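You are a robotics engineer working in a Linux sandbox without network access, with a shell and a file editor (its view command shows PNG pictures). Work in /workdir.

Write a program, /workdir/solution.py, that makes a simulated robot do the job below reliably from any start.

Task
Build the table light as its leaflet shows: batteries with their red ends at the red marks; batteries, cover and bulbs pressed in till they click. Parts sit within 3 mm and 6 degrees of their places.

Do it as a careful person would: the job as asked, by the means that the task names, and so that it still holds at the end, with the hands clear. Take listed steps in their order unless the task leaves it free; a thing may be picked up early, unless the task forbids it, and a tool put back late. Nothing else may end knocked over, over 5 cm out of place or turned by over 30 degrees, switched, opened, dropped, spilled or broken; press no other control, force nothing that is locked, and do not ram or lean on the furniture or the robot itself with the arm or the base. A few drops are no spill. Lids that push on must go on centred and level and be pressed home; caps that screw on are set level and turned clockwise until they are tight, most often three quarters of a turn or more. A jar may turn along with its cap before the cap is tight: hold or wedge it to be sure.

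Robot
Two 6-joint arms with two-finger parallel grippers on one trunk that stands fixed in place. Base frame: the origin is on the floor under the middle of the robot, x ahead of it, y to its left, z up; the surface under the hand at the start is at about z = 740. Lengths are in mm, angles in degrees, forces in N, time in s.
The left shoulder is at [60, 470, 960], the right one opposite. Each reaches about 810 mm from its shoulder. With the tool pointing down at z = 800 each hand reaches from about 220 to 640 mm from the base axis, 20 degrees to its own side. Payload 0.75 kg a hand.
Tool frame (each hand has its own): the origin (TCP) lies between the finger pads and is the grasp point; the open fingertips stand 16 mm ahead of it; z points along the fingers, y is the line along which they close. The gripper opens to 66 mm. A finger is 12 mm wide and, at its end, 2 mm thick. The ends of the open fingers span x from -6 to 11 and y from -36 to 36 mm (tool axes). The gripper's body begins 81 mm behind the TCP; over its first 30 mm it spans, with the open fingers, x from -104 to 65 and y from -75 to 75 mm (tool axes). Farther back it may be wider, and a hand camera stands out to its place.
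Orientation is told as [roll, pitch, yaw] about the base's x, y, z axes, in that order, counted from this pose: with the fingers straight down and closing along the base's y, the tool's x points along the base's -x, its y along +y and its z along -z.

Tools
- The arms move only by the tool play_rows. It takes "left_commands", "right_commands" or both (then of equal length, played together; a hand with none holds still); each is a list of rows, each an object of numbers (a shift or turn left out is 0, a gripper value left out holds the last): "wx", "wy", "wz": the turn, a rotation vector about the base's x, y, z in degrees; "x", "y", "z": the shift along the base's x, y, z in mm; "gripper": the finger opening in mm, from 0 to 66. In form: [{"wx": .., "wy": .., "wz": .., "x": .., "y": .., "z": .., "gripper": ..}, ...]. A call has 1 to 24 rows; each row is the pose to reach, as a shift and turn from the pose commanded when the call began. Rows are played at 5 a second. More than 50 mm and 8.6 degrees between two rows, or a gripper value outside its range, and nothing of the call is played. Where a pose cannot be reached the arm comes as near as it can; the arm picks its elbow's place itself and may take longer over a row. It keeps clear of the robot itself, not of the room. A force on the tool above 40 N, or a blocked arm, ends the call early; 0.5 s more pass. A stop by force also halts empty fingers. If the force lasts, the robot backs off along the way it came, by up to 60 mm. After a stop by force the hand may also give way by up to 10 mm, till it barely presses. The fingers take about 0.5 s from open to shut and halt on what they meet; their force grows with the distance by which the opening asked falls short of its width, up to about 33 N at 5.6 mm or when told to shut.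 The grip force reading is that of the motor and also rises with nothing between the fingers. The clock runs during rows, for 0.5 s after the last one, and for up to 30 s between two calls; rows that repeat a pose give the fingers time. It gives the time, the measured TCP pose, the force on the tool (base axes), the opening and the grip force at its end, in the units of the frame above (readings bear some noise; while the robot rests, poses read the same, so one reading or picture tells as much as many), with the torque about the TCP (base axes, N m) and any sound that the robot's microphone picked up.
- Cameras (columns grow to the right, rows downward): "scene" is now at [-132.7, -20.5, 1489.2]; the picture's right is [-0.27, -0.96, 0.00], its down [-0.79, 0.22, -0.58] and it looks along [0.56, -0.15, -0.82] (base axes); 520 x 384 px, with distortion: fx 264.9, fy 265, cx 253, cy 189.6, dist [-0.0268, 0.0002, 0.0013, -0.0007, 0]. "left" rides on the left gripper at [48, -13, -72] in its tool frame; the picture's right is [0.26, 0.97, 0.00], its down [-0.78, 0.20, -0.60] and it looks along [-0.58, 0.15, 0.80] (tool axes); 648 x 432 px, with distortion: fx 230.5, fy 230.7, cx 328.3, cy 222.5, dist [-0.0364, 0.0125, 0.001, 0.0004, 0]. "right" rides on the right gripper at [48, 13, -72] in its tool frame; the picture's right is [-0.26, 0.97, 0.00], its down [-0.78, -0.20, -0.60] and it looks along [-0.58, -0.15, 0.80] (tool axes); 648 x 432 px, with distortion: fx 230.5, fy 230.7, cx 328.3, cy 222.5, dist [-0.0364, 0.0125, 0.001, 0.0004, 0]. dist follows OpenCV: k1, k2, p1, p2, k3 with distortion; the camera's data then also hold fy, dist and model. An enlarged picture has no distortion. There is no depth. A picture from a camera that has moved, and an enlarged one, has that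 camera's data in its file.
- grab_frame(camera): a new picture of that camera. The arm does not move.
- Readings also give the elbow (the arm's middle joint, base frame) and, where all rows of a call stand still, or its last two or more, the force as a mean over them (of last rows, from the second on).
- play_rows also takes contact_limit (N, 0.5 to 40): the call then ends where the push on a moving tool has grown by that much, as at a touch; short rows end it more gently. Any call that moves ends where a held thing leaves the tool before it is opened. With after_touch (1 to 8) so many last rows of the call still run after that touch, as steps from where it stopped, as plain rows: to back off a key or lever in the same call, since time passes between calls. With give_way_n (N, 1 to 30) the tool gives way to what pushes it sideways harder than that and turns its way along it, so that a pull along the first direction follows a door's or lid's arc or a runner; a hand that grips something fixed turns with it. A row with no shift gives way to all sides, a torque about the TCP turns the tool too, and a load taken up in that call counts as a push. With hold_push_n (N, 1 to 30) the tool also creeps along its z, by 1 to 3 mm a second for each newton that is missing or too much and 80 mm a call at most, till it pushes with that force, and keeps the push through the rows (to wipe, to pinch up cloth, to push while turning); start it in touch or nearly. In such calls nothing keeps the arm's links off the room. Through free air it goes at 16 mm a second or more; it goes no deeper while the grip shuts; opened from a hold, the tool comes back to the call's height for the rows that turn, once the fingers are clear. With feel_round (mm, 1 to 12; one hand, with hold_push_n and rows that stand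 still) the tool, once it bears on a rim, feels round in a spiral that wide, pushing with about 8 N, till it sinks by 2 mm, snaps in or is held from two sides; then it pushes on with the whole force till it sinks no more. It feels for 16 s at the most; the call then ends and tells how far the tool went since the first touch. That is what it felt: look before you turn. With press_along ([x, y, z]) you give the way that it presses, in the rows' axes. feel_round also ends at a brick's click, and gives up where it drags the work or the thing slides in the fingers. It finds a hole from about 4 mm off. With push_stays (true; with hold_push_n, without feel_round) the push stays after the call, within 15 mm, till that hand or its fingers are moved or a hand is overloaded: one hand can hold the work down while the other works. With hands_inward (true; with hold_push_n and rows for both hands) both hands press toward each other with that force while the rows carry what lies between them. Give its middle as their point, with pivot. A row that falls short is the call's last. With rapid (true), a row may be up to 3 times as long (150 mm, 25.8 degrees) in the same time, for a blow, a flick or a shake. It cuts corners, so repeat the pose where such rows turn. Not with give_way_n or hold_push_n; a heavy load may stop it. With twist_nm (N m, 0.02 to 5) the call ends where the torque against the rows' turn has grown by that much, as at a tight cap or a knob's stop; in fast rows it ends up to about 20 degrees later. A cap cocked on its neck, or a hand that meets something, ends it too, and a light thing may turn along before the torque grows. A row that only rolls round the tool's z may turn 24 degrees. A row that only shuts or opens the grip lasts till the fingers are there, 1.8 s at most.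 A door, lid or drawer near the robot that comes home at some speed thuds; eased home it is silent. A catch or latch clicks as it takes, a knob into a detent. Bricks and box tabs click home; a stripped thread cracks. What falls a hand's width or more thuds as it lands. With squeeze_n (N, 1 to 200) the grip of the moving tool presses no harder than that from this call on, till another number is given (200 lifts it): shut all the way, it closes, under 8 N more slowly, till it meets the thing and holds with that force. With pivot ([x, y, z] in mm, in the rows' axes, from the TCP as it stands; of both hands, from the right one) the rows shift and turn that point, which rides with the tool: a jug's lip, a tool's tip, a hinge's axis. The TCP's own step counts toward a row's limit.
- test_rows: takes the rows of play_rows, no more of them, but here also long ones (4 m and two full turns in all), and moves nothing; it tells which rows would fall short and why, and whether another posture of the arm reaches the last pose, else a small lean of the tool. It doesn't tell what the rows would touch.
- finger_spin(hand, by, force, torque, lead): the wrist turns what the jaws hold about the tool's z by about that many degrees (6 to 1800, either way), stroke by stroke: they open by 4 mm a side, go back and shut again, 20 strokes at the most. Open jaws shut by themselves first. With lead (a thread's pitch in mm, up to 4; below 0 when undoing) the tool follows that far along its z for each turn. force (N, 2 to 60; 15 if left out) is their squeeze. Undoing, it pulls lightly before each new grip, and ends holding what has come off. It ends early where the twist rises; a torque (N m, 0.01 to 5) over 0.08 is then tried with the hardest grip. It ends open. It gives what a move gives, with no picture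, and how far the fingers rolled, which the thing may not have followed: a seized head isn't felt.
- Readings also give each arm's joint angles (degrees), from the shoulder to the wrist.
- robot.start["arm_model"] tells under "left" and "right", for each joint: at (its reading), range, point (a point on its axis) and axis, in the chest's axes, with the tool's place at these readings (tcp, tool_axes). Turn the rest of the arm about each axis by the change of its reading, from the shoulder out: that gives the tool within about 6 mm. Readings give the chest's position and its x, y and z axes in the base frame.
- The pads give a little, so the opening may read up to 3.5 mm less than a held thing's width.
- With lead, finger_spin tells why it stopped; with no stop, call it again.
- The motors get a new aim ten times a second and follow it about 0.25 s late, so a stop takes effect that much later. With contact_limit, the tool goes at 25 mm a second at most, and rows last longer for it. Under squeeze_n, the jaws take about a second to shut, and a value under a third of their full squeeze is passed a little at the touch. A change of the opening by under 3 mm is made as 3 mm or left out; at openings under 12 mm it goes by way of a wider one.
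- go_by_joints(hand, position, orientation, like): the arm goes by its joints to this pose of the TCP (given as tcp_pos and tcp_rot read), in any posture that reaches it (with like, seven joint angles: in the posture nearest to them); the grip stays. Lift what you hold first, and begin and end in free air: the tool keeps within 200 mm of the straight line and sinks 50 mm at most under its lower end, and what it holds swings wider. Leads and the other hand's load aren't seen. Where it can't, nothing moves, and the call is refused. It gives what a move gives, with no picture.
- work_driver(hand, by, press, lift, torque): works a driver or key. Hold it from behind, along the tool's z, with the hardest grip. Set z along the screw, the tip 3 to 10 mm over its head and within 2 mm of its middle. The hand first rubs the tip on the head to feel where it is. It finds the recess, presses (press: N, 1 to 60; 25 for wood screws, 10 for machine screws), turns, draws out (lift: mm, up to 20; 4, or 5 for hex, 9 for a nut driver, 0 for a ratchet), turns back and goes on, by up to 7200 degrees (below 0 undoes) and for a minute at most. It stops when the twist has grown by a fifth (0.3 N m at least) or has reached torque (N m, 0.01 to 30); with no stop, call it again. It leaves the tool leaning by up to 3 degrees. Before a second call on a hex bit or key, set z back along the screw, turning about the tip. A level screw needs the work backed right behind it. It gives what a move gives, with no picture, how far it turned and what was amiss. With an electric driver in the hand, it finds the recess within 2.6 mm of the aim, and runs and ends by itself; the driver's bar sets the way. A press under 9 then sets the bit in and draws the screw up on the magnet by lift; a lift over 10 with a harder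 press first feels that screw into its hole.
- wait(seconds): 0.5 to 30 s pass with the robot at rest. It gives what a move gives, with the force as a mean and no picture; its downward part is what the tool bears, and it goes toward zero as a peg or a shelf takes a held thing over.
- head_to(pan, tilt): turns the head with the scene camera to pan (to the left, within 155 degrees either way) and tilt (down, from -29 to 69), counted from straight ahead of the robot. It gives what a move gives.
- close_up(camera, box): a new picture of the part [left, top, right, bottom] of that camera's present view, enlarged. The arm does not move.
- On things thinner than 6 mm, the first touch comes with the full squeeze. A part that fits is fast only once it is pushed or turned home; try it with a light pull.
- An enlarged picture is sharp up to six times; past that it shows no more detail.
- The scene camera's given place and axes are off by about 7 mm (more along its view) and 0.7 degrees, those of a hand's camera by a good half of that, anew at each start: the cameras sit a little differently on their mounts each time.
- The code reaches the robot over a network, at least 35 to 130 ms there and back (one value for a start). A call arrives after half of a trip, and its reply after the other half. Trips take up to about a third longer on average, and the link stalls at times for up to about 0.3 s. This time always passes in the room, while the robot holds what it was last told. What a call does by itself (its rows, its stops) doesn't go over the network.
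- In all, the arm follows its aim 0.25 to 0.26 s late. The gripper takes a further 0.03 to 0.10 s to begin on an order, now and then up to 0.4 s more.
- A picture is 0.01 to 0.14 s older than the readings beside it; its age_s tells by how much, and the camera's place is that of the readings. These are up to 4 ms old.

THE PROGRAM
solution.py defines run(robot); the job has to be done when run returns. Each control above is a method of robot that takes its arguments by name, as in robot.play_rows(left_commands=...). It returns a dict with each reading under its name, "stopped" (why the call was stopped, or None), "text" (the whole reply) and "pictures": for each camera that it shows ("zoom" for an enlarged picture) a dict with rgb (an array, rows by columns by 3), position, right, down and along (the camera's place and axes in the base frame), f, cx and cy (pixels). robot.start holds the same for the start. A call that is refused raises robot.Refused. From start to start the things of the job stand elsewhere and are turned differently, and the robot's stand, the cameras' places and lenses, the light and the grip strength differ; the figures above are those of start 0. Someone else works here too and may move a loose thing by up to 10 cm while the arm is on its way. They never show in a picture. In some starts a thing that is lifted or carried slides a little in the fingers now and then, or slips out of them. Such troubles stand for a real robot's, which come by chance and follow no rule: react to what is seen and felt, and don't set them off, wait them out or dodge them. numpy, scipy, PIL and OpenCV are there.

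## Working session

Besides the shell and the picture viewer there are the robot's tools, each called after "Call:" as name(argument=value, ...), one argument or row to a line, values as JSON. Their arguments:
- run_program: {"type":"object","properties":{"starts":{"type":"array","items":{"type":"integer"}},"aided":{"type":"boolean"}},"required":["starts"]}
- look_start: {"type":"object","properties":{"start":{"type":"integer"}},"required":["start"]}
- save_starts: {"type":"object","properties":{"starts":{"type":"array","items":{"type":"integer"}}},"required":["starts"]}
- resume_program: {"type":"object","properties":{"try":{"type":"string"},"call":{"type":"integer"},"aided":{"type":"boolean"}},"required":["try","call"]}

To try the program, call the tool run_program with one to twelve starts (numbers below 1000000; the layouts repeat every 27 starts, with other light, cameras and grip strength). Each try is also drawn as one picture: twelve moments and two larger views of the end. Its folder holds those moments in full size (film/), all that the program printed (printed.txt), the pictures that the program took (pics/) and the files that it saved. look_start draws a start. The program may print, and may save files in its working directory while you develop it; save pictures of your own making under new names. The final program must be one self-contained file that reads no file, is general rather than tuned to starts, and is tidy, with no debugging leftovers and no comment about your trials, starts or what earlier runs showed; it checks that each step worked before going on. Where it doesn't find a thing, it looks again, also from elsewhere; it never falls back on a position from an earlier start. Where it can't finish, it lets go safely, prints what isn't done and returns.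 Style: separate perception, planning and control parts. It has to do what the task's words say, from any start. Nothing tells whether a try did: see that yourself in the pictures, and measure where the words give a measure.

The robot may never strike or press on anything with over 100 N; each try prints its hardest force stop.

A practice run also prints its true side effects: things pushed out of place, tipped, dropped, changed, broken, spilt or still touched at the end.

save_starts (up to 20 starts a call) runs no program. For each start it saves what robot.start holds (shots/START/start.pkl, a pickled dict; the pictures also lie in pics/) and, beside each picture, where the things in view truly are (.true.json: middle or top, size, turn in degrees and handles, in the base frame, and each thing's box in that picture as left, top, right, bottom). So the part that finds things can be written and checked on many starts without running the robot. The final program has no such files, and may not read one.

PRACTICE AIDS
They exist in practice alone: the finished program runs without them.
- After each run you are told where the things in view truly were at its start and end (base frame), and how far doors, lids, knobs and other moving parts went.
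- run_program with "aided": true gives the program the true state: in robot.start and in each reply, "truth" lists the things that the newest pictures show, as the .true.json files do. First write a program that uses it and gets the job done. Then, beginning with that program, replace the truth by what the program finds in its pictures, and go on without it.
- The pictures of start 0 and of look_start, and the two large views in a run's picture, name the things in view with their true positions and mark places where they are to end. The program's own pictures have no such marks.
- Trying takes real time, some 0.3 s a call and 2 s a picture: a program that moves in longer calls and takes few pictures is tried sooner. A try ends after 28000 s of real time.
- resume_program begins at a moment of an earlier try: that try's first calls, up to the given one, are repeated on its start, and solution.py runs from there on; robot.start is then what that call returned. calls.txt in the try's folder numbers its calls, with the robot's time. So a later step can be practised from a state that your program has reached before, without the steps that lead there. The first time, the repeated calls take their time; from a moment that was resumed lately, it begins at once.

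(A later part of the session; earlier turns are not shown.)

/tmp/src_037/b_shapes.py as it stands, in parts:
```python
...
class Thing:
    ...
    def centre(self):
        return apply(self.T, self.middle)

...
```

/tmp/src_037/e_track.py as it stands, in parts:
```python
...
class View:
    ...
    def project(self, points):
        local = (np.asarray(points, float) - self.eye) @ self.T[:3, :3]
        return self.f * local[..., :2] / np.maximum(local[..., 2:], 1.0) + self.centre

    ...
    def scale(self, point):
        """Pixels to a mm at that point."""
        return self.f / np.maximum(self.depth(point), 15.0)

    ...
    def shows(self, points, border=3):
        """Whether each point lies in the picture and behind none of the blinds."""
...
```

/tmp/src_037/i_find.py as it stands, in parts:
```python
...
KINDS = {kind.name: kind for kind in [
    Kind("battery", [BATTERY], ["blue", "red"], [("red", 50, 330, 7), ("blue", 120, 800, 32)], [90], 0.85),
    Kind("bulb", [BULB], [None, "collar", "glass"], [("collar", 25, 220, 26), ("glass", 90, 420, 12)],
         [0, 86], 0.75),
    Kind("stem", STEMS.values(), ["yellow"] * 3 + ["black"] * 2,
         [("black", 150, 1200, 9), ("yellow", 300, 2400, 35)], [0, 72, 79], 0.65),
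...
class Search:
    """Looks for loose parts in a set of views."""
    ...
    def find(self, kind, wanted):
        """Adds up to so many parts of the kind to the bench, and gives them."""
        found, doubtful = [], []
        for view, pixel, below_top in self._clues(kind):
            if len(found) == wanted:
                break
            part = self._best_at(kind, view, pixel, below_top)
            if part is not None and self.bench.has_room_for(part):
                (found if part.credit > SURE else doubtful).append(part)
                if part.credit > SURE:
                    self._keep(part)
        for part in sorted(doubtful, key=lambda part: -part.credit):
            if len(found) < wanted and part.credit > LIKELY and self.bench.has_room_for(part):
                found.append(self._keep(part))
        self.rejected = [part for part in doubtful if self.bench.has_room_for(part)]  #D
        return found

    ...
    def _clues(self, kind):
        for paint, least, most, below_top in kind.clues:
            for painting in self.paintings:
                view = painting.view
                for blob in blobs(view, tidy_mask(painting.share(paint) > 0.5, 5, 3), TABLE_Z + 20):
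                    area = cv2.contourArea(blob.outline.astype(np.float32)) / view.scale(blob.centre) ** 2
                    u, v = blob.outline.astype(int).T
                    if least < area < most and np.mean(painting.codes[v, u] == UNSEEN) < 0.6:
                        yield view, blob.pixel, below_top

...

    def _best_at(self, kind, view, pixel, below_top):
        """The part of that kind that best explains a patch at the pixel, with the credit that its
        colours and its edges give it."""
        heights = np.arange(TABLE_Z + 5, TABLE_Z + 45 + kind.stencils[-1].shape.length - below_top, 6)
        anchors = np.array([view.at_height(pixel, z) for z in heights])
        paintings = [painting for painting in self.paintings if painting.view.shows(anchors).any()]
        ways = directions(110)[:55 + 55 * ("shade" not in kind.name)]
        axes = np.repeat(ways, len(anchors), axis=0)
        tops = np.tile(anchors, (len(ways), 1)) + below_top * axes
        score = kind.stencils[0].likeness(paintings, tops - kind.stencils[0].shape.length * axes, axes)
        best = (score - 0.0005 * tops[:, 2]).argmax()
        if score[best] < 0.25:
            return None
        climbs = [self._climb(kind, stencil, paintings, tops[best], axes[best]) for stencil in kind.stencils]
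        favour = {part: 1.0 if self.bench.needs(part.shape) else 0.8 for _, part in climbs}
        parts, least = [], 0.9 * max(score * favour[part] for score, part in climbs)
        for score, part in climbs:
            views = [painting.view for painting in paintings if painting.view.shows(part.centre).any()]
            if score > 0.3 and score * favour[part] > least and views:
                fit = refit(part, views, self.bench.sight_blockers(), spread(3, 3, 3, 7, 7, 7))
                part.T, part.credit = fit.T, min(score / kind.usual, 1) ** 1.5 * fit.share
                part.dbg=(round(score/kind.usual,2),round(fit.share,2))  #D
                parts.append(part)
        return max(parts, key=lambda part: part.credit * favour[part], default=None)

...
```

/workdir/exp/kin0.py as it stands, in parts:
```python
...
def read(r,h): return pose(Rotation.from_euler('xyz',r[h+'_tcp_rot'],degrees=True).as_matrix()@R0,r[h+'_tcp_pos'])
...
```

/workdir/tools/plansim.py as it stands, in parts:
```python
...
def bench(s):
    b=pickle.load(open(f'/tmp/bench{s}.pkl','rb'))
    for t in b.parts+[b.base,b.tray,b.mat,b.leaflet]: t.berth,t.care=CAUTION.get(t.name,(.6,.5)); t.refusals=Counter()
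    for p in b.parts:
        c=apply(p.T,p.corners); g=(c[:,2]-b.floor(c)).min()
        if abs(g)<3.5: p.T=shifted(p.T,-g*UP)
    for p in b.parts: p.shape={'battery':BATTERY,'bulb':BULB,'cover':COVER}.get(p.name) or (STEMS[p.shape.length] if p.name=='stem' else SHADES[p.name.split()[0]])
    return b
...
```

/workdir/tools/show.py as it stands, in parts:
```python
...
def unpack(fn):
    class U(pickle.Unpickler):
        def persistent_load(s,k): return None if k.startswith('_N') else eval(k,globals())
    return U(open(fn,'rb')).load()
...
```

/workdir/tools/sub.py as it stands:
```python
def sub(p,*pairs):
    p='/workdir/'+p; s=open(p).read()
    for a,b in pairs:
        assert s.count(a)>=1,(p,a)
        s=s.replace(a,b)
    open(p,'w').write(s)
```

```bash
cd /workdir; cat src/d_arm.py src/m_control.py
```

```text
# ======================================================================================
# The arms and grippers: geometry (six joint angles q, in degrees)
# ======================================================================================

SIDE = {"left": -1.0, "right": 1.0}
SHOULDER = {hand: np.array([60.0, -470.0 * side, 960.0]) for hand, side in SIDE.items()}
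UPPER_ARM = np.array([59.55, 0.0, 300.0])
FOREARM = 300.0
WRIST_TO_TCP = 199.7
TOOL_DOWN = np.diag([-1.0, 1.0, -1.0])
FINGERTIP = 16.0
FULL_OPENING = 66.0

# The wrist is kept bent one way, so that no path crosses its singularity.
JOINT_LOW = np.array([-120.0, -95.0, 22.0, -168.0, 14.0, -168.0])
JOINT_HIGH = np.array([120.0, 70.5, 165.0, 168.0, 120.0, 168.0])
PARKED = np.array([-50.0, -25.0, 110.0, 0.0, 95.0, 0.0])
READY = np.array([20.0, -15.0, 88.0, 0.0, 95.0, 0.0])


def about(axis, angles):
    """Rotation matrices about x, y or z (0, 1, 2) for an array of angles."""
    angles = np.radians(np.asarray(angles, float))
    i, j = (axis + 1) % 3, (axis + 2) % 3
    R = np.zeros(angles.shape + (3, 3))
    R[..., axis, axis] = 1
    R[..., i, i] = R[..., j, j] = np.cos(angles)
    R[..., j, i] = np.sin(angles)
    R[..., i, j] = -R[..., j, i]
    return R


def links(hand, q):
    """The elbow, the wrist, the six joint axes and the tool's pose."""
    side, q = SIDE[hand], np.moveaxis(np.asarray(q, float), -1, 0)
    waist = about(2, side * q[0])
    elbow = SHOULDER[hand] + waist @ about(1, q[1]) @ UPPER_ARM
    forearm = waist @ about(1, q[1] + q[2]) @ about(2, side * q[3])
    wrist = elbow + FOREARM * forearm[..., 2]
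    tool = forearm @ about(1, q[4]) @ about(2, side * q[5])
    axes = [side * waist[..., 2], waist[..., 1], waist[..., 1],
            side * forearm[..., 2], forearm[..., 1], side * tool[..., 2]]
    return elbow, wrist, axes, pose(tool, wrist + WRIST_TO_TCP * tool[..., 2])


def forward(hand, q):
    return links(hand, q)[3]


def jacobian(hand, q, point):
    """The twist (mm, degrees) of a point that rides on the tool, for a degree of each joint."""
    elbow, wrist, axes, _ = links(hand, q)
    pivots = np.array([SHOULDER[hand], SHOULDER[hand], elbow, wrist, wrist, wrist])
    return np.c_[np.radians(np.cross(axes, point - pivots)), axes].T


def inverse(hand, T):
    """The joint angles for tool poses; a pose beyond reach gives a straight elbow."""
    side, R = SIDE[hand], T[..., :3, :3]
    x, y, z = np.moveaxis(T[..., :3, 3] - WRIST_TO_TCP * R[..., 2] - SHOULDER[hand], -1, 0)
    upper, crank = np.linalg.norm(UPPER_ARM), np.arctan2(UPPER_ARM[0], UPPER_ARM[2])
    span = np.sqrt(x * x + y * y + z * z)
    bend = np.arccos(np.clip((span ** 2 - upper ** 2 - FOREARM ** 2) / (2 * upper * FOREARM), -1, 1))
    lift = np.arctan2(FOREARM * np.sin(bend), upper + FOREARM * np.cos(bend))
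    waist, shoulder, elbow = np.degrees(
        [np.arctan2(y, x), np.arctan2(np.hypot(x, y), z) - lift - crank, bend + crank])
    M = np.swapaxes(about(2, waist) @ about(1, shoulder + elbow), -1, -2) @ R
    roll, pitch, spin = np.degrees([np.arctan2(M[..., 1, 2], M[..., 0, 2]),
                                    np.arccos(np.clip(M[..., 2, 2], -1, 1)),
                                    np.arctan2(M[..., 2, 1], -M[..., 2, 0])])
    return np.stack([side * waist, shoulder, elbow, side * roll, pitch, side * spin], axis=-1)


def joint_room(q):
    """How many degrees the posture is from its nearest limit; below 0 it cannot be taken."""
    return np.minimum(q - JOINT_LOW, JOINT_HIGH - q).min(axis=-1)


def sharpened(hand, q, T):
    """The joint angles near q that give the tool pose T, which is read more finely than they."""
    near = forward(hand, q)
    J = jacobian(hand, q, near[:3, 3])
    return q + np.linalg.solve(J.T @ J + 0.3 * np.eye(6), J.T @ twist_between(near, T))


def read_posture(reply, hand):
    R = Rotation.from_euler("xyz", reply[hand + "_tcp_rot"], degrees=True).as_matrix() @ TOOL_DOWN
    q = np.delete(np.array(reply[hand + "_joint angles"], float), 2)
    return sharpened(hand, q, pose(R, reply[hand + "_tcp_pos"]))


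# A finger's cross sections: z, half its width about PAD_X, and its inner and outer face beyond
# the opening.
PAD_X = 3.5
FINGER = [(16, 5.0, 0.0, 2.3), (4, 9.2, 0.0, 7.6), (-30, 21.5, 3.7, 23.5), (-48, 28.5, 5.2, 28.5),
          (-71, 20.5, 7.0, 28.5)]
HAND_BOXES = [((-25, 18), (-76, 76), (-98, -71)), ((-44, 26), (-22, 22), (-215, -97)),
              ((-120, -42), (-24, 24), (-142, -96)), ((15, 64), (-36, 36), (-100, -68))]


def finger_solid(sections, swell=0.0):
    """The finger on the +y side of a shut gripper, between some of its cross sections."""
    return Solid([(PAD_X + x * (half + swell), y, z + swell) for z, half, inner, outer in sections
                  for x in (-1, 1) for y in (inner - swell, outer + swell)])


FINGER_END = finger_solid(FINGER[:2])
# The faces with which the fingers' ends can press: the middle of each, and its normal.
PRESSING_FACES = np.array([[(PAD_X, 0, FINGERTIP), (0, 0, 1)],
                           [(PAD_X + 7.1, 0, 10), (0.94, 0, 0.33)], [(PAD_X - 7.1, 0, 10), (-0.94, 0, 0.33)]])
FINGER_SKIN = np.vstack([FINGER_END.skin(3.5), finger_solid(FINGER[1:]).skin(10)])
HAND_CORNERS = np.vstack([Solid.box(*box).corners for box in HAND_BOXES])
HAND_SKIN = np.vstack([Solid.box(*box).skin(16) for box in HAND_BOXES])


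def jaws_shape():
    """The outline of the open fingers' ends, as the hand's camera sees it."""
    outer = [(14.6, 15.15, -14), (10.47, 6.8, 6), (8.41, 2.56, 16)]
    inner = [(8.41, 0, 16), (-1.31, 0, 16), (-4.89, 0.98, 6), (-11.97, 2.94, -14)]
    marks = []
    for side in (-1, 1):
        for line, outward in ((outer, (1, side, 0.3)), (inner, (-0.5, -side, 0.5))):
            line = (np.array(line) + [0, FULL_OPENING / 2, 0]) * [1, side, 1]
            marks += [line_edges(a, b, unit(outward), DARK, 0.8) for a, b in zip(line, line[1:])]
    return Blocks([], marks, [((3, 4), (0, 1), (8, 9))])


JAWS = jaws_shape()


def gripper_skin(opening):
    """Points all over a gripper, in its tool frame, at one opening or at each of many."""
    finger = FINGER_SKIN + np.multiply.outer(opening, [[0, 0.5, 0]])
    hand = np.broadcast_to(HAND_SKIN, np.shape(opening) + HAND_SKIN.shape)
    return np.concatenate([finger, finger * [1, -1, 1], hand], axis=-2)


def finger_blinds(mount, opening):
    """The fingers, a little swollen, as bodies in the frame of the hand's camera."""
    finger = finger_solid(FINGER, swell=1.2).corners + [0, opening / 2, 0]
    return [Solid(apply(inv(mount), finger * [1, side, 1])) for side in (-1, 1)]


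# ======================================================================================
# Control, part 1: moving a soft arm
# ======================================================================================

# A joint rests short of its aim, by LAG_UP after it went up and by LAG_DOWN after it went down.
LAG_UP = np.array([0.25, -0.35, -0.05, 0.25, 0.2, 0.4])
LAG_DOWN = np.array([-0.3, -1.6, -1.2, -0.2, -0.2, -0.35])
STIFFNESS = np.array([3.5, 3.8, 4.5, 1.0, 2.2, 0.5])  # N m for a degree
PLAY = LAG_UP - LAG_DOWN
AIM_JITTER = 0.3  # mm by which the motors' aim is off anew with each shift
RANDOM = np.random.default_rng(0)


class Trouble(Exception):
    """A step did not go as planned."""


def insist(action):
    """Does something that one stop must not leave undone."""
    try:
        action()
    except Trouble:
        action()


class Backlash:
    """Many guesses at how far each joint's aim may lead or trail it before the joint moves."""

    def __init__(self, lag, slack, count=400):
        scatter = RANDOM.normal(size=(3, count, 6))
        self.width = PLAY * np.exp(0.25 * scatter[0])
        self.lead = lag + self.width * np.clip((1 - slack) / 2 + 0.2 * scatter[1], 0, 1) + 0.06 * scatter[2]

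    def follows(self, lag, count=None):
        """How far the joints move, by each of so many guesses, when their aim is lag ahead."""
        return lag - np.clip(lag, self.lead[:count] - self.width[:count], self.lead[:count])

    def learn(self, lag, moved, jitter):
        """Keeps the guesses that explain how the joints moved."""
        self.lead += 0.02 * RANDOM.standard_t(3, size=self.lead.shape)
        self.width *= np.exp(0.02 * RANDOM.normal(size=self.lead.shape))
        errors = self.follows(lag + jitter * RANDOM.normal(size=(8, *self.lead.shape))) - moved
        for j, weight in enumerate(((1 + (errors / 0.07) ** 2) ** -3).sum(axis=0).T):
            kept = RANDOM.choice(len(weight), len(weight), p=weight / weight.sum())
            self.lead[:, j], self.width[:, j] = self.lead[kept, j], self.width[kept, j]


class Arm:
    """One arm: what it reads, what it is told, and where that truly puts the tool."""

    def __init__(self, robot, hand, calibration):
        self.robot, self.hand, self.calibration = robot, hand, calibration
        self.take(robot.start)
        self.lens = robot.start["pictures"][hand]
        self.said_mount = inv(forward(hand, self.q)) @ said_pose(self.lens)
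        self.aim, self.slack, self.opening = self.q.copy(), np.zeros(6), FULL_OPENING
        self.clicked, self.load, self.backlash = False, None, None
        self.misses, self.astray = [], False  # tool poses at which work failed; whether the aim is in doubt

    def take(self, reply):
        self.reply, self.q = reply, read_posture(reply, self.hand)
        self.width, self.squeeze = reply[self.hand + "_width"], reply[self.hand + "_finger_force"]
        self.force = np.array(reply[self.hand + "_ft_force"], float)

    @property
    def offsets(self):
        return self.calibration.offsets(self.hand)

    @property
    def mount(self):
        return self.said_mount @ self.calibration.mount_error(self.hand)

    @property
    def tool(self):
        return self.tool_at(self.q)

    def tool_at(self, q):
        return forward(self.hand, q + self.offsets)

    def posture_for(self, T):
        return inverse(self.hand, T) - self.offsets

    def view_from(self, T):
        """A stand-in for the view that the open hand's camera would have with the tool at T."""
        return View(self.lens["rgb"], 1.1 * self.lens["f"], (self.lens["cx"], self.lens["cy"]), T @ self.mount,
                    finger_blinds(self.mount, FULL_OPENING))

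    def reset_to(self, q):
        """Goes to a posture by the robot's own way, which leaves no doubt about the aim."""
        T = forward(self.hand, q)
        turn = Rotation.from_matrix(T[:3, :3] @ TOOL_DOWN).as_euler("xyz", degrees=True)
        before = self.q
        self.call("go_by_joints", hand=self.hand, position=T[:3, 3].tolist(), orientation=turn.tolist(),
                  like=np.insert(q, 2, 0.0).tolist())
        self.aim, self.slack, self.astray = np.array(q, float), np.clip(self.q - before, -1, 1), False

    def call(self, control, **arguments):
        """Has the robot move. Raises Trouble if it refuses, is stopped or falls short."""
        try:
            self.take(getattr(self.robot, control)(**arguments))
        except self.robot.Refused as refusal:
            raise Trouble(f"the {self.hand} arm refused: {refusal}") from None
        heard = str(self.reply.get("heard"))
        self.clicked = "snap" in heard or "click" in heard or self.clicked and "pop" not in heard
        note('heard', what=self.reply['heard']) if 'heard' in self.reply else None  #D
        fault = self.reply["stopped"] or next((key for key in self.reply if "out of reach" in key), None)
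        if fault:
            self.aim, self.slack, self.astray = self.q.copy(), np.zeros(6), True
            raise Trouble(f"the {self.hand} arm stopped: {fault}")

    def play(self, aims, opening=None, **options):
        """Plays one row for each aim."""
        self.opening = self.opening if opening is None else float(np.clip(opening, 0, FULL_OPENING))
        for first in range(0, len(aims), 24):
            part, origin = aims[first:first + 24], forward(self.hand, self.aim)
            rows = [dict(zip(("x", "y", "z", "wx", "wy", "wz"), twist_between(origin, T).tolist()))
                    for T in forward(self.hand, np.array(part))]
            if opening is not None:
                rows = [dict(row, gripper=self.opening) for row in rows]
            self.call("play_rows", **{self.hand + "_commands": rows}, **options)
            for aim in part:
                self.slack = np.clip(self.slack + 2 * (aim - self.aim) / PLAY, -1, 1)
                self.aim = np.array(aim)

    def follow(self, postures, opening=None, speed=44.0, rest=0):
        """Moves through the postures at up to speed mm a row, aiming ahead by the joints' lag."""
        slack, aims, at = self.slack, [], self.q
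        for goal in postures:
            for q in in_steps(self.hand, [at, goal], speed, 7.0 * speed / 44)[1:]:
                slack = np.clip(slack + 3 * (q - at) / PLAY, -1, 1)
                aims.append(q + LAG_DOWN + (slack + 1) / 2 * PLAY)
                at = q
            aims.append(aims[-1])
        aims = in_steps(self.hand, [self.aim, *aims[:-1]], *((140, 24) if speed > 50 else (49, 8.4)))[1:]
        self.play([*aims, *[aims[-1]] * rest], opening, **({"rapid": True} if speed > 50 else {}))

    @property
    def sag(self):
        """How far the aim is off the joints in free air, apart from their play."""
        return self.aim - self.q - self.slack * PLAY / 2

    def glide(self, T, step=10.0, sag=None, **options):
        """Moves the tool straight to T, at step mm a row, aiming as far off as the joints now sag."""
        twist, sag = twist_between(self.tool, T), self.sag if sag is None else sag
        count = int(max(np.linalg.norm(twist[:3]) / step, np.linalg.norm(twist[3:]) / 5)) + 1
        slack, at, aims = self.slack, self.q, []
        for k in range(1, count + 1):
            q = self.posture_for(twist_pose(twist * k / count, self.tool[:3, 3]) @ self.tool)
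            slack = np.clip(slack + (q - at) / 0.08, -1, 1)
            aims.append(q + sag + slack * PLAY / 2)
            at = q
        self.play([*in_steps(self.hand, [self.aim, *aims], 49, 8.4)[1:], aims[-1]], **options)
        self.backlash = Backlash(self.aim - self.q, self.slack)

    def creep(self, point, goal):
        """Shifts the aim once, so that a point of the tool is likely to come nearest to the goal.
        A shift without a turn is what the arm makes most surely."""
        origin, centre = forward(self.hand, self.aim), apply(self.tool, point)
        moves = jacobian(self.hand, self.q + self.offsets, centre)[:3]
        turns = np.linalg.inv(jacobian(self.hand, self.aim, origin[:3, 3]))[:, :3]
        jitter = AIM_JITTER * RANDOM.normal(size=(24, 3)) @ turns.T
        miss = shift = goal - centre
        for scatter in (5, 2, 0.6, 0.2):
            shifts = np.vstack([shift, shift + scatter * RANDOM.normal(size=(150, 3))])
            lag = (self.aim - self.q + shifts @ turns.T)[:, None]
            made = self.backlash.follows(lag + jitter, len(jitter))
            onward = self.backlash.follows(lag - made - 3 * turns[:, 2], len(jitter))
            cost = (miss - made @ moves.T) ** 2 @ (1, 1, 0.12) + (onward @ moves.T + 3 * UP) ** 2 @ (0.3, 0.3, 0.02)
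            shift = shifts[(cost.mean(axis=1) + 0.0005 * (shifts ** 2).sum(axis=1)).argmin()]
        count, before = int(np.linalg.norm(shift) / 8) + 1, self.q
        self.play([inverse(self.hand, shifted(origin, shift * k / count)) for k in [*range(1, count + 1), count]])
        self.backlash.learn(self.aim - before, self.q - before, AIM_JITTER * np.linalg.norm(turns, axis=1))
        note('~creep', hand=self.hand, miss=miss, shift=shift, left=goal - apply(self.tool, point), dq=self.q - before, lag=self.aim - self.q)  #D

    def close_in(self, point, goal, tolerance, up=UP):
        """Lowers a point of the tool to the goal in ever smaller steps, till it is within the
        tolerance of it sideways or is held up. Gives how far it stays above."""
        free, over = self.force @ up, np.inf
        for k in range(9):
            off, before = apply(self.tool, point) - goal, over
            over, aside = off @ up, np.linalg.norm(np.cross(off, up))
            held_up = self.force @ up - free > (6 if k > 1 else 11) and before - over < 1.5
            if over < 1.3 and aside < tolerance * (1 + k / 8) or held_up or k > 5 and over > 4:
                break
            self.creep(point, goal + max(0.45 * over - 1, over - 12, 0) * up)
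        note('close', k=k, off=apply(self.tool, point) - goal)  #D
        return (apply(self.tool, point) - goal) @ up

    def come_down(self, point, goal, tolerance, up=UP):
        """Closes in on the goal, and then overcomes what friction still keeps the tool above it.
        Gives how far it stays above."""
        free = self.force @ up
        over = self.close_in(point, goal, tolerance, up)
        for _ in range(3):
            if 2 < over < 8 and self.force @ up - free < 5:
                self.play([self.lowered(self.aim, over)] * 2)
                over = (apply(self.tool, point) - goal) @ up
        return over

    def lowered(self, aim, by):
        return aim + self.posture_for(shifted(self.tool, -by * UP)) - self.q

    def press(self, aim, point, newtons, stir=0.0):
        """Presses straight down at a point of the tool, from the aim at which it just touches.
        The aim then goes round in a spiral, up to stir mm wide."""
        J = jacobian(self.hand, self.q + self.offsets, apply(self.tool, point))
        aims = list(np.linspace(self.aim, aim - newtons * np.degrees(J[2]) / 1000 / STIFFNESS, 4)[1:])
        widths = stir * np.array([0.4, 0.5, 0.6, 0.7, 0.8, 0.9, 1, 1, 1, 1, 1, 1, 0.5, 0] if stir else [0])
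        shifts = widths[:, None] * about(2, 60 * np.arange(len(widths)))[:, 0]
        self.play(aims + list(inverse(self.hand, shifted(forward(self.hand, aims[-1]), shifts))))

    def relax(self, sag):
        """Takes the load off the tool and leaves it where it is."""
        insist(lambda: self.play(np.linspace(self.aim, self.q + sag, 4)[1:]))
        self.slack = np.zeros(6)

    def set_opening(self, opening, **options):
        insist(lambda: self.play([self.aim] * 3, opening, **options))
```

```bash
cd /workdir; grep -v " tour \| travel " runs/040_start130/log.txt | cut -c1-170 | head -30; grep -n "bare_wood" solution.py
```

```text
1 c790 1155s base share=0.81 place=[457.5 -76.8 101.3]
26 c807 1177s search missing={'bulb': 1} doubtful=red sh[ 531. -298.]0.49
33 c812 1191s search missing={'bulb': 1} doubtful=red sh[ 531. -298.]0.49
42 c816 1198s search missing={'bulb': 1} doubtful=red sh[ 531. -298.]0.49
49 c820 1205s search missing={'bulb': 1} doubtful=red sh[ 531. -298.]0.49
50 c831 1214s base share=0.81 place=[457.5 -76.8 101.4]
75 c848 1237s search missing={'bulb': 1}
85 c855 1252s search missing={'bulb': 1}
95 c861 1262s search missing={} doubtful=bulb[559. 540.]0.28
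99 c863 1268s search missing={} doubtful=bulb[559. 539.]0.30
100 c863 1268s TROUBLE why=UPSET no way is found to bring a bulb to its place
101 c874 1278s base share=0.81 place=[457.5 -76.8 101.4]
126 c891 1301s search missing={'bulb': 1}
136 c898 1316s search missing={'bulb': 1}
146 c904 1326s search missing={'bulb': 1}
156 c910 1337s search missing={'bulb': 1}
157 c921 1345s base share=0.81 place=[457.5 -76.8 101.4]
182 c938 1367s search missing={'bulb': 1} doubtful=red sh[ 531. -298.]0.54
196 c947 1384s search missing={'bulb': 1} doubtful=red sh[ 531. -298.]0.54
210 c955 1398s search missing={'bulb': 1} doubtful=red sh[ 531. -298.]0.54
223 c963 1412s search missing={'bulb': 1} doubtful=red sh[ 531. -298.]0.54
224 c974 1422s base share=0.81 place=[457.5 -76.8 101.3]
249 c991 1444s search missing={'bulb': 1} doubtful=red sh[ 531. -298.]0.52
263 c1000 1462s search missing={'bulb': 1} doubtful=red sh[ 531. -298.]0.52
277 c1008 1476s search missing={'bulb': 1} doubtful=red sh[ 531. -298.]0.52
290 c1016 1491s search missing={'bulb': 1} doubtful=red sh[ 531. -298.]0.52
291 c1016 1491s TROUBLE why=UPSET no way is found to bring a bulb to its place
292 c1027 1502s base share=0.81 place=[457.5 -76.8 101.4]
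317 c1044 1524s search missing={'bulb': 1}
331 c1053 1542s search missing={'bulb': 1}
1062:    def bare_wood(self):
2857:            bench.backdrop = Painting(self.views[0], *bench.swatches(), [bench.base]).bare_wood()
```

```bash
cd /workdir; ls runs/040_start130/dbg | grep state; cat > /tmp/t3.py <<'E'
import sys; sys.argv=['x']
__name__='m'
exec(open('/workdir/tools/show.py').read())
P=np.array([558,537,747.])
for st in sorted(_g.glob('/workdir/runs/040_start130/dbg/state_*.pkl'),key=lambda s:int(s.split('_')[-1][:-4]))[1:3]:
    b=unpack(st); bench=b.bench
    bench.parts=[p for p in bench.parts if not(p.name=='bulb' and p in bench.loose)]
    print(st,len(bench.backdrop),bench.outskirts)
    views=[v for v in b.scout.views if v.shows(P[None])[0]]
    for vs in [[v] for v in views]+[views]:
        s=Search(bench,vs); 
        print([v.source[0] for v in vs],s.paintings[0].white.round(),round(vs[0].scale(P),2))
        for view,px,bt in s._clues(KINDS['bulb']):
            if np.linalg.norm(px-view.project(P))<30:
                p=s._best_at(KINDS['bulb'],view,px,bt)
                print('  ',px.round(),p and (p.centre.round(),round(p.credit,2),[float(x) for x in p.dbg]))
E
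python3 /tmp/t3.py
```

```text
state_1016.pkl
state_1175.pkl
state_1334.pkl
state_779.pkl
state_863.pkl
/workdir/runs/040_start130/dbg/state_863.pkl 2418 120
['scene'] [217. 185. 137.] 1.27
   [239. 217.] (array([526., 517., 774.]), np.float64(0.15), [0.46, 0.49])
   [235. 238.] (array([547., 535., 748.]), np.float64(0.2), [0.68, 0.36])
['left'] [191. 172. 140.] 1.6
   [429. 191.] (array([559., 539., 747.]), np.float64(0.43), [0.63, 0.85])
['left'] [200. 181. 155.] 1.76
   [614. 283.] (array([559., 540., 747.]), np.float64(0.53), [0.74, 0.84])
   [587. 295.] (array([559., 540., 747.]), np.float64(0.53), [0.74, 0.84])
['left'] [220. 199. 165.] 1.59
   [335. 205.] (array([559., 539., 747.]), np.float64(0.44), [0.64, 0.84])
['scene', 'left', 'left', 'left'] [217. 185. 137.] 1.27
   [239. 217.] (array([554., 533., 753.]), np.float64(0.14), [0.52, 0.37])
   [429. 191.] (array([559., 539., 746.]), np.float64(0.3), [0.57, 0.7])
   [614. 283.] (array([559., 539., 746.]), np.float64(0.3), [0.58, 0.69])
   [335. 205.] (array([559., 539., 746.]), np.float64(0.3), [0.56, 0.7])
   [235. 238.] (array([545., 534., 752.]), np.float64(0.13), [0.5, 0.37])
   [587. 295.] (array([559., 538., 749.]), np.float64(0.29), [0.58, 0.66])
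/workdir/runs/040_start130/dbg/state_1016.pkl 2407 240
['scene'] [217. 184. 136.] 1.27
   [239. 217.] (array([546., 529., 754.]), np.float64(0.26), [0.65, 0.5])
   [236. 237.] (array([530., 520., 767.]), np.float64(0.12), [0.49, 0.36])
['left'] [198. 177. 143.] 0.71
   [349. 407.] (array([561., 534., 748.]), np.float64(0.08), [0.43, 0.27])
['left'] [217. 200. 167.] 1.51
   [323. 289.] (array([559., 539., 746.]), np.float64(0.52), [0.72, 0.85])
['scene', 'left', 'left'] [217. 184. 136.] 1.27
   [239. 217.] (array([548., 536., 747.]), np.float64(0.19), [0.62, 0.39])
   [323. 289.] (array([545., 535., 748.]), np.float64(0.16), [0.63, 0.32])
   [236. 237.] (array([546., 535., 748.]), np.float64(0.16), [0.63, 0.33])
   [349. 407.] (array([561., 532., 758.]), np.float64(0.11), [0.44, 0.39])
```

```bash
cd /workdir; cat > /tmp/e.py <<'E'
exec(open('/workdir/tools/sub.py').read())
sub('src/i_find.py',
("""        for view, pixel, below_top in self._clues(kind):
            if len(found) == wanted:
                break
            part = self._best_at(kind, view, pixel, below_top)
""","""        for painting, pixel, below_top in self._clues(kind):
            if len(found) == wanted:
                break
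            groups = [self.paintings] + [[painting]] * (self.bench.outskirts > 0)  # far out, views agree less
            parts = [self._best_at(kind, painting.view, pixel, below_top, group) for group in groups]
            part = max(filter(None, parts), key=lambda part: part.credit, default=None)
"""),
("yield view, blob.pixel, below_top","yield painting, blob.pixel, below_top"),
("""    def _best_at(self, kind, view, pixel, below_top):
        \"\"\"The part of that kind that best explains a patch at the pixel, with the credit that its
        colours and its edges give it.\"\"\"""","""    def _best_at(self, kind, view, pixel, below_top, paintings):
        \"\"\"The part of that kind that best explains a patch at the view's pixel, with the credit that
        its colours and its edges in the paintings give it.\"\"\""""),
("paintings = [painting for painting in self.paintings if painting.view.shows(anchors).any()]","paintings = [painting for painting in paintings if painting.view.shows(anchors).any()]"))
E
python3 /tmp/e.py;  MAXBAD=5 tools/build.sh 4800 /workdir/runs/037_start130/dbg/state_779.pkl && echo ok
```

```text
ok
```

Call:
resume_program(
  try="037_start130",
  call=779,
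  aided=true,
)

```text
start 130: the program ran to its end; ended at 1870 s after 486 calls; force stops 0; side effects: none; picture: runs/041_start130/film.png
truly, at the start (base frame, mm): table light base middle [492.0, -82.0, 761.0], turned 87.0 degrees; short stem middle [542.0, 237.0, 778.0], turned -31.0 degrees; red shade middle [529.0, -300.0, 768.0], turned -36.0 degrees; medium stem middle [512.0, 67.0, 774.0], turned -31.0 degrees; yellow shade middle [665.0, -367.0, 768.0], turned -73.0 degrees; tall stem middle [440.0, 282.0, 799.0], turned 90.0 degrees; green shade middle [602.0, -262.0, 768.0], turned 112.0 degrees; medium stem middle [440.0, 138.0, 789.0], turned 90.0 degrees; purple shade middle [583.0, -386.0, 768.0], turned -139.0 degrees; short stem middle [377.0, 182.0, 770.0], turned -157.0 degrees; blue shade middle [490.0, -424.0, 768.0], turned -73.0 degrees; push-in bulb middle [371.0, 229.0, 747.0], turned -164.0 degrees; push-in bulb middle [420.0, 383.0, 747.0], turned -104.0 degrees; push-in bulb middle [394.0, 74.0, 747.0], turned -46.0 degrees; push-in bulb middle [629.0, 344.0, 747.0], turned 174.0 degrees; battery middle [688.0, 373.0, 747.0], turned 158.0 degrees
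truly, at the end (base frame, mm): table light base middle [455.0, -78.0, 761.0], turned 101.0 degrees; short stem middle [407.0, 14.0, 782.0], turned 54.0 degrees; red shade middle [447.0, -182.0, 817.0], turned 64.0 degrees; medium stem middle [437.0, -132.0, 792.0], turned -128.0 degrees; yellow shade middle [438.0, -132.0, 837.0], turned 18.0 degrees; tall stem middle [428.0, -83.0, 802.0], turned -62.0 degrees; green shade middle [427.0, -83.0, 857.0], turned -179.0 degrees; medium stem middle [417.0, -35.0, 792.0], turned -10.0 degrees; purple shade middle [417.0, -35.0, 837.0], turned -52.0 degrees; short stem middle [447.0, -181.0, 782.0], turned 103.0 degrees; blue shade middle [407.0, 14.0, 817.0], turned -102.0 degrees; push-in bulb middle [407.0, 14.0, 824.0], turned 48.0 degrees; push-in bulb middle [417.0, -35.0, 844.0], turned -43.0 degrees; push-in bulb middle [428.0, -83.0, 864.0], turned 68.0 degrees; battery cover middle [481.0, -73.0, 781.0], turned -78.0 degrees; red tiffin tin middle [429.0, 502.0, 763.0], turned -90.0 degrees
no way is found to bring a bulb to its place
bulb: not found where it was
bulb: not found where it was
The light is built.
```

```bash
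cd /workdir; grep -v " tour \| travel " runs/041_start130/log.txt | cut -c1-170 | head -50; cat src/j_room.py
```

```text
1 c790 1155s base share=0.81 place=[457.5 -76.8 101.4]
26 c807 1177s search missing={'bulb': 1} doubtful=red sh[ 531. -298.]0.52
33 c812 1191s search missing={'bulb': 1} doubtful=red sh[ 531. -298.]0.52
42 c816 1199s search missing={'bulb': 1} doubtful=red sh[ 531. -298.]0.52
49 c820 1206s search missing={'bulb': 1} doubtful=red sh[ 531. -298.]0.52
50 c831 1216s base share=0.81 place=[457.5 -76.8 101.4]
75 c848 1239s search missing={} doubtful=bulb[549. 538.]0.34
79 c851 1250s search missing={} doubtful=bulb[540. 238.]0.42
83 c853 1258s search missing={} doubtful=bulb[540. 238.]0.42
84 c853 1258s TROUBLE why=UPSET no way is found to bring a bulb to its place
85 c864 1270s base share=0.81 place=[457.6 -76.8 101.3]
110 c881 1294s search missing={} doubtful=bulb[535. 294.]0.46
114 c884 1306s search missing={} doubtful=bulb[537. 310.]0.45
115 c884 1306s MOVE part=bulb at=[537 310 751] arm=left cost=7.36 to=[421 70 746] seat=False
118 c886 1321s loose share=0.07 n=75 like=0.20
121 c888 1323s loose share=0.01 n=81 like=0.19
122 c888 1323s TROUBLE why=bulb: not found where it was
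123 c899 1326s base share=0.81 place=[457.5 -76.8 101.4]
127 c901 1331s search missing={} doubtful=bulb[535. 302.]0.48
128 c901 1331s MOVE part=bulb at=[535 302 753] arm=left cost=7.22 to=[421 70 746] seat=False
131 c903 1340s loose share=0.10 n=59 like=0.15
134 c905 1342s loose share=0.00 n=57 like=0.15
135 c905 1342s TROUBLE why=bulb: not found where it was
136 c916 1346s base share=0.81 place=[457.5 -76.8 101.3]
140 c918 1350s search missing={} doubtful=bulb[539. 304.]0.41
144 c920 1353s search missing={} doubtful=bulb[539. 304.]0.41
145 c931 1357s base share=0.81 place=[457.5 -76.8 101.4]
170 c948 1380s search missing={} doubtful=bulb[536. 304.]0.50
171 c959 1392s base share=0.81 place=[457.5 -76.8 101.4]
196 c976 1415s search missing={} doubtful=bulb[502. 366.]0.31
200 c979 1426s search missing={'bulb': 1}
210 c985 1439s search missing={} doubtful=bulb[559. 540.]0.52
211 c985 1439s MOVE part=bulb at=[559 540 748] arm=left cost=6.42 to=[421 70 746] seat=False
214 c987 1461s loose share=0.94 n=120 like=0.56
215 c987 1461s inspect d=[1.1 -1.2 -0.2 -0.4 0.8 -0.7] over=0.14 grip=[69.3 -69.3 -69.3] w=39.10 open=51.10 cost=6.53
220 c991 1466s close k=2 off=[-0.4 -0.1 1.1]
225 c995 1470s close k=4 off=[0.5 -0.7 3.2]
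226 c996 1472s grip miss=[1.2 1.1 0.8 0.3 0.4 -1.2] width=37.90 f=[-5.1 -1.1 1.2] ff=9.40
228 c998 1474s held share=0.93 n=110 d=[0.7 -0.1 0.3 -0.8 0.4 -0.7] w=37.90
231 c1001 1483s held share=0.94 n=110 d=[0.1 -0.0 -0.2 0.0 0.1 -0.2] w=37.90
241 c1011 1493s close k=8 off=[-2.4 -2.3 1.6]
242 c1015 1498s MOVE part=bulb at=[398 69 747] arm=right cost=2.03 to=[450 -180 804] seat=True
245 c1018 1509s loose share=0.90 n=120 like=0.78
246 c1018 1509s ground name=tray share=1.00 n=11 shift=[-0.6 -2.1 -0.0]
247 c1018 1509s inspect d=[1.4 -9.8 -0.2 0.5 -0.8 5.1] over=0.01 grip=[0.0 -45 0.0] w=15.00 open=21.00 cost=3.50
249 c1018 1509s eased by=[-1.3 1.4]
253 c1021 1514s close k=1 off=[1.0 -0.2 1.1]
257 c1024 1517s close k=3 off=[-0.3 -0.4 -0.1]
258 c1025 1518s grip miss=[0.4 0.1 0.8 -0.2 -0.1 0.1] width=13.50 f=[0.2 -2.1 2.0] ff=33.40
260 c1027 1520s held share=0.99 n=75 d=[1.5 0.1 -0.0 -0.6 1.4 0.2] w=13.50


# ======================================================================================
# Planning, part 1: the room, and ways through it
# ======================================================================================

FAR = 40.0
WRIST_RADIUS = 36.0
SKIN_PADS = np.r_[np.zeros(2 * len(FINGER_SKIN)), np.full(len(HAND_SKIN), 6.0)]  # the hand's body is known less well
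TRANSIT_ROOM = 18.0


def block(name, xs, ys, zs, T=np.eye(4), berth=0.0, care=1.0):
    return Thing(name, Blocks([], plain=[(xs, ys, zs)]), T, berth, care)


TABLE = block("table", (-200, 1200), (-1200, 1200), (TABLE_Z - 100, TABLE_Z), berth=-1.5, care=0.3)
ARM_MOUNTS = [((0, front), (y - half, y + half), (858, top))
              for y in (-470, 470) for front, half, top in ((142, 72, 925), (110, 55, 990))]
TRUNK = Thing("trunk", Blocks([], plain=[((-300, 181), (-620, 620), (700, 858)), *ARM_MOUNTS]), np.eye(4), 1.0, 0.3)


def arm_points(arm, postures, opening, load=None):
    """Points over the hand, its wrist and a load (given in the tool frame) for each posture,
    and how far each point is to stay from things."""
    elbow, wrist, _, T = links(arm.hand, postures + arm.offsets)
    skin, pads = gripper_skin(opening), SKIN_PADS
    if load is not None:
        skin, pads = np.vstack([skin, load]), np.r_[pads, np.zeros(len(load))]
    forearm = wrist[:, None] + np.linspace(0, 0.6, 6)[:, None] * (elbow - wrist)[:, None]
    return np.concatenate([apply(T, skin), forearm], axis=1), np.r_[pads, np.full(6, WRIST_RADIUS)]


def gaps(points, pads, things):
    """For each set of points and each thing, the room between them beyond the thing's berth."""
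    room = np.full((len(points), len(things)), FAR)
    lo, hi = points.min(axis=1) - WRIST_RADIUS, points.max(axis=1) + WRIST_RADIUS
    for k, thing in enumerate(things):
        corners = apply(thing.T, thing.corners)
        near_lo, near_hi = corners.min(axis=0) - FAR - thing.berth, corners.max(axis=0) + FAR + thing.berth
        sets = np.flatnonzero(np.all((hi > near_lo) & (lo < near_hi), axis=1))
        if len(sets):
            part = points[sets]
            i, j = np.nonzero(np.all((part > near_lo) & (part < near_hi), axis=2))
            np.minimum.at(room[:, k], sets[i], thing.distance(part[i, j]) - pads[j] - thing.berth)
    return room


def arm_gaps(arm, postures, opening, things, load=None):
    """The gaps of the hand in each posture. The robot keeps clear of its trunk by its own
    readings, so that gap is also taken as the robot reckons it."""
    room = gaps(*arm_points(arm, postures, opening, load), things)
    if TRUNK in things:
        said = apply(forward(arm.hand, postures), gripper_skin(opening)[..., 2 * len(FINGER_SKIN) - 40:, :])
        k = things.index(TRUNK)
        room[:, k] = np.minimum(room[:, k], gaps(said, np.full(said.shape[1], 3.0), [TRUNK])[:, 0])
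    return room


def crowding(room, things):
    """What it costs to come so near to the things; without bound where one would be touched."""
    care = np.array([thing.care for thing in things])
    cost = (care * np.exp(-np.maximum(room, 0) / 5.0)).sum(axis=1)
    return np.where(room.min(axis=1) < 0, np.inf, cost)


def in_steps(hand, postures, mm, degrees):
    """The path through the postures, straight in the joints, cut into steps no longer than given."""
    path = [np.asarray(postures[0], float)]
    for a, b in zip(postures, postures[1:]):
        fine = np.linspace(a, b, 41)
        T = forward(hand, fine)
        shift = np.linalg.norm(np.diff(T[:, :3, 3], axis=0), axis=1) / mm
        trace = np.einsum("nij,nij->n", T[1:, :3, :3], T[:-1, :3, :3])
        turn = np.degrees(np.arccos(np.clip((trace - 1) / 2, -1, 1))) / degrees
        swing = np.abs(b - a).max() / 40 / (1.5 * degrees)
        done = np.r_[0, np.cumsum(np.maximum(np.maximum(shift, turn), swing) + 1e-9)]
        marks = np.linspace(0, done[-1], int(np.ceil(done[-1])) + 1)[1:]
        path += [a + (b - a) * share for share in np.interp(marks, done, np.linspace(0, 1, 41))]


def raised(arm, q, height):
    """The posture with the tool so much higher, drawn in if the arm is too short for that."""
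    T = arm.tool_at(q)
    inward = unit((SHOULDER[arm.hand] - T[:3, 3]) * [1, 1, 0])
    for share in (0.0, 0.25, 0.5, -0.3):
        higher = arm.posture_for(shifted(T, height * (UP + share * inward)))
        if joint_room(higher) > -3 and np.abs(higher - q).max() < 20 + 0.25 * height:
            return higher
    return q - [0, height / 9, 0, 0, 0, 0]


def route(arm, goal, things, opening, load=None):
    """Postures that lead from the arm's to the goal, and the least room along them."""
    def room_along(postures):
        path = in_steps(arm.hand, postures, 12, 4)
        return arm_gaps(arm, path, opening, things, load).min(axis=1), path

    start, best = arm.q, (-np.inf, None)
    ends = arm_gaps(arm, np.array([start, goal]), opening, things, load).min(axis=1)
    lifts = [(0, 0), (0, 50), (50, 0), (50, 50), (50, 110), (110, 50), (110, 110), (180, 180)]
    ways = [[start, raised(arm, start, a), raised(arm, goal, b), goal] for a, b in lifts]
    ways.append([start, raised(arm, start, 130), READY, raised(arm, goal, 130), goal])
    for way in ways:
        way = [q for i, q in enumerate(way) if i == 0 or np.abs(q - way[i - 1]).max() > 0.05]
        if len(way) < 2:
            return [goal], ends.min()
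        room, path = room_along(way)
        gone = np.r_[0, np.cumsum(np.linalg.norm(np.diff(forward(arm.hand, path)[:, :3, 3], axis=0), axis=1))]
        wanted = np.minimum(ends[0] + 0.12 * gone, ends[1] + 0.12 * (gone[-1] - gone)) - 2
        spare = (room - np.minimum(wanted, TRANSIT_ROOM)).min()
        if spare > best[0]:
            best = (spare, way[1:], room.min())
        if spare >= 0:
            break
    return best[1:]


def viewpoints(arm, target, distance, lean):
    """Postures from which the hand's camera sees the target from above, leaning by up to so much."""
    sight = unit([-0.2, -0.05 * SIDE[arm.hand], 1.0])
    R = np.array([rot(tilt * about(2, around)[0]) @ about(2, roll) @ TOOL_DOWN
                  for tilt in np.linspace(0, lean, 3) for around in range(0, 360, 45 if tilt else 360)
                  for roll in range(0, 360, 24)])
    q = arm.posture_for(pose(R, target - R @ (arm.mount[:3, 3] + distance * sight)))
    return q[joint_room(q) > 6]


def in_sight(arm, postures, points, opening):
    """For each posture, which of the points the hand's camera sees past its fingers."""
    local = apply(inv(arm.tool_at(postures) @ arm.mount), points)
    slopes = local[..., :2] / np.maximum(local[..., 2:], 1.0)
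    seen = (np.abs(slopes[..., 0]) < 0.95) & (slopes[..., 1] > -0.93) & (slopes[..., 1] < 0.4)
    for blind in finger_blinds(arm.mount, opening):
        seen[seen] = ~blind.hides(local[seen], np.zeros(3), 0.0)
    return seen
```

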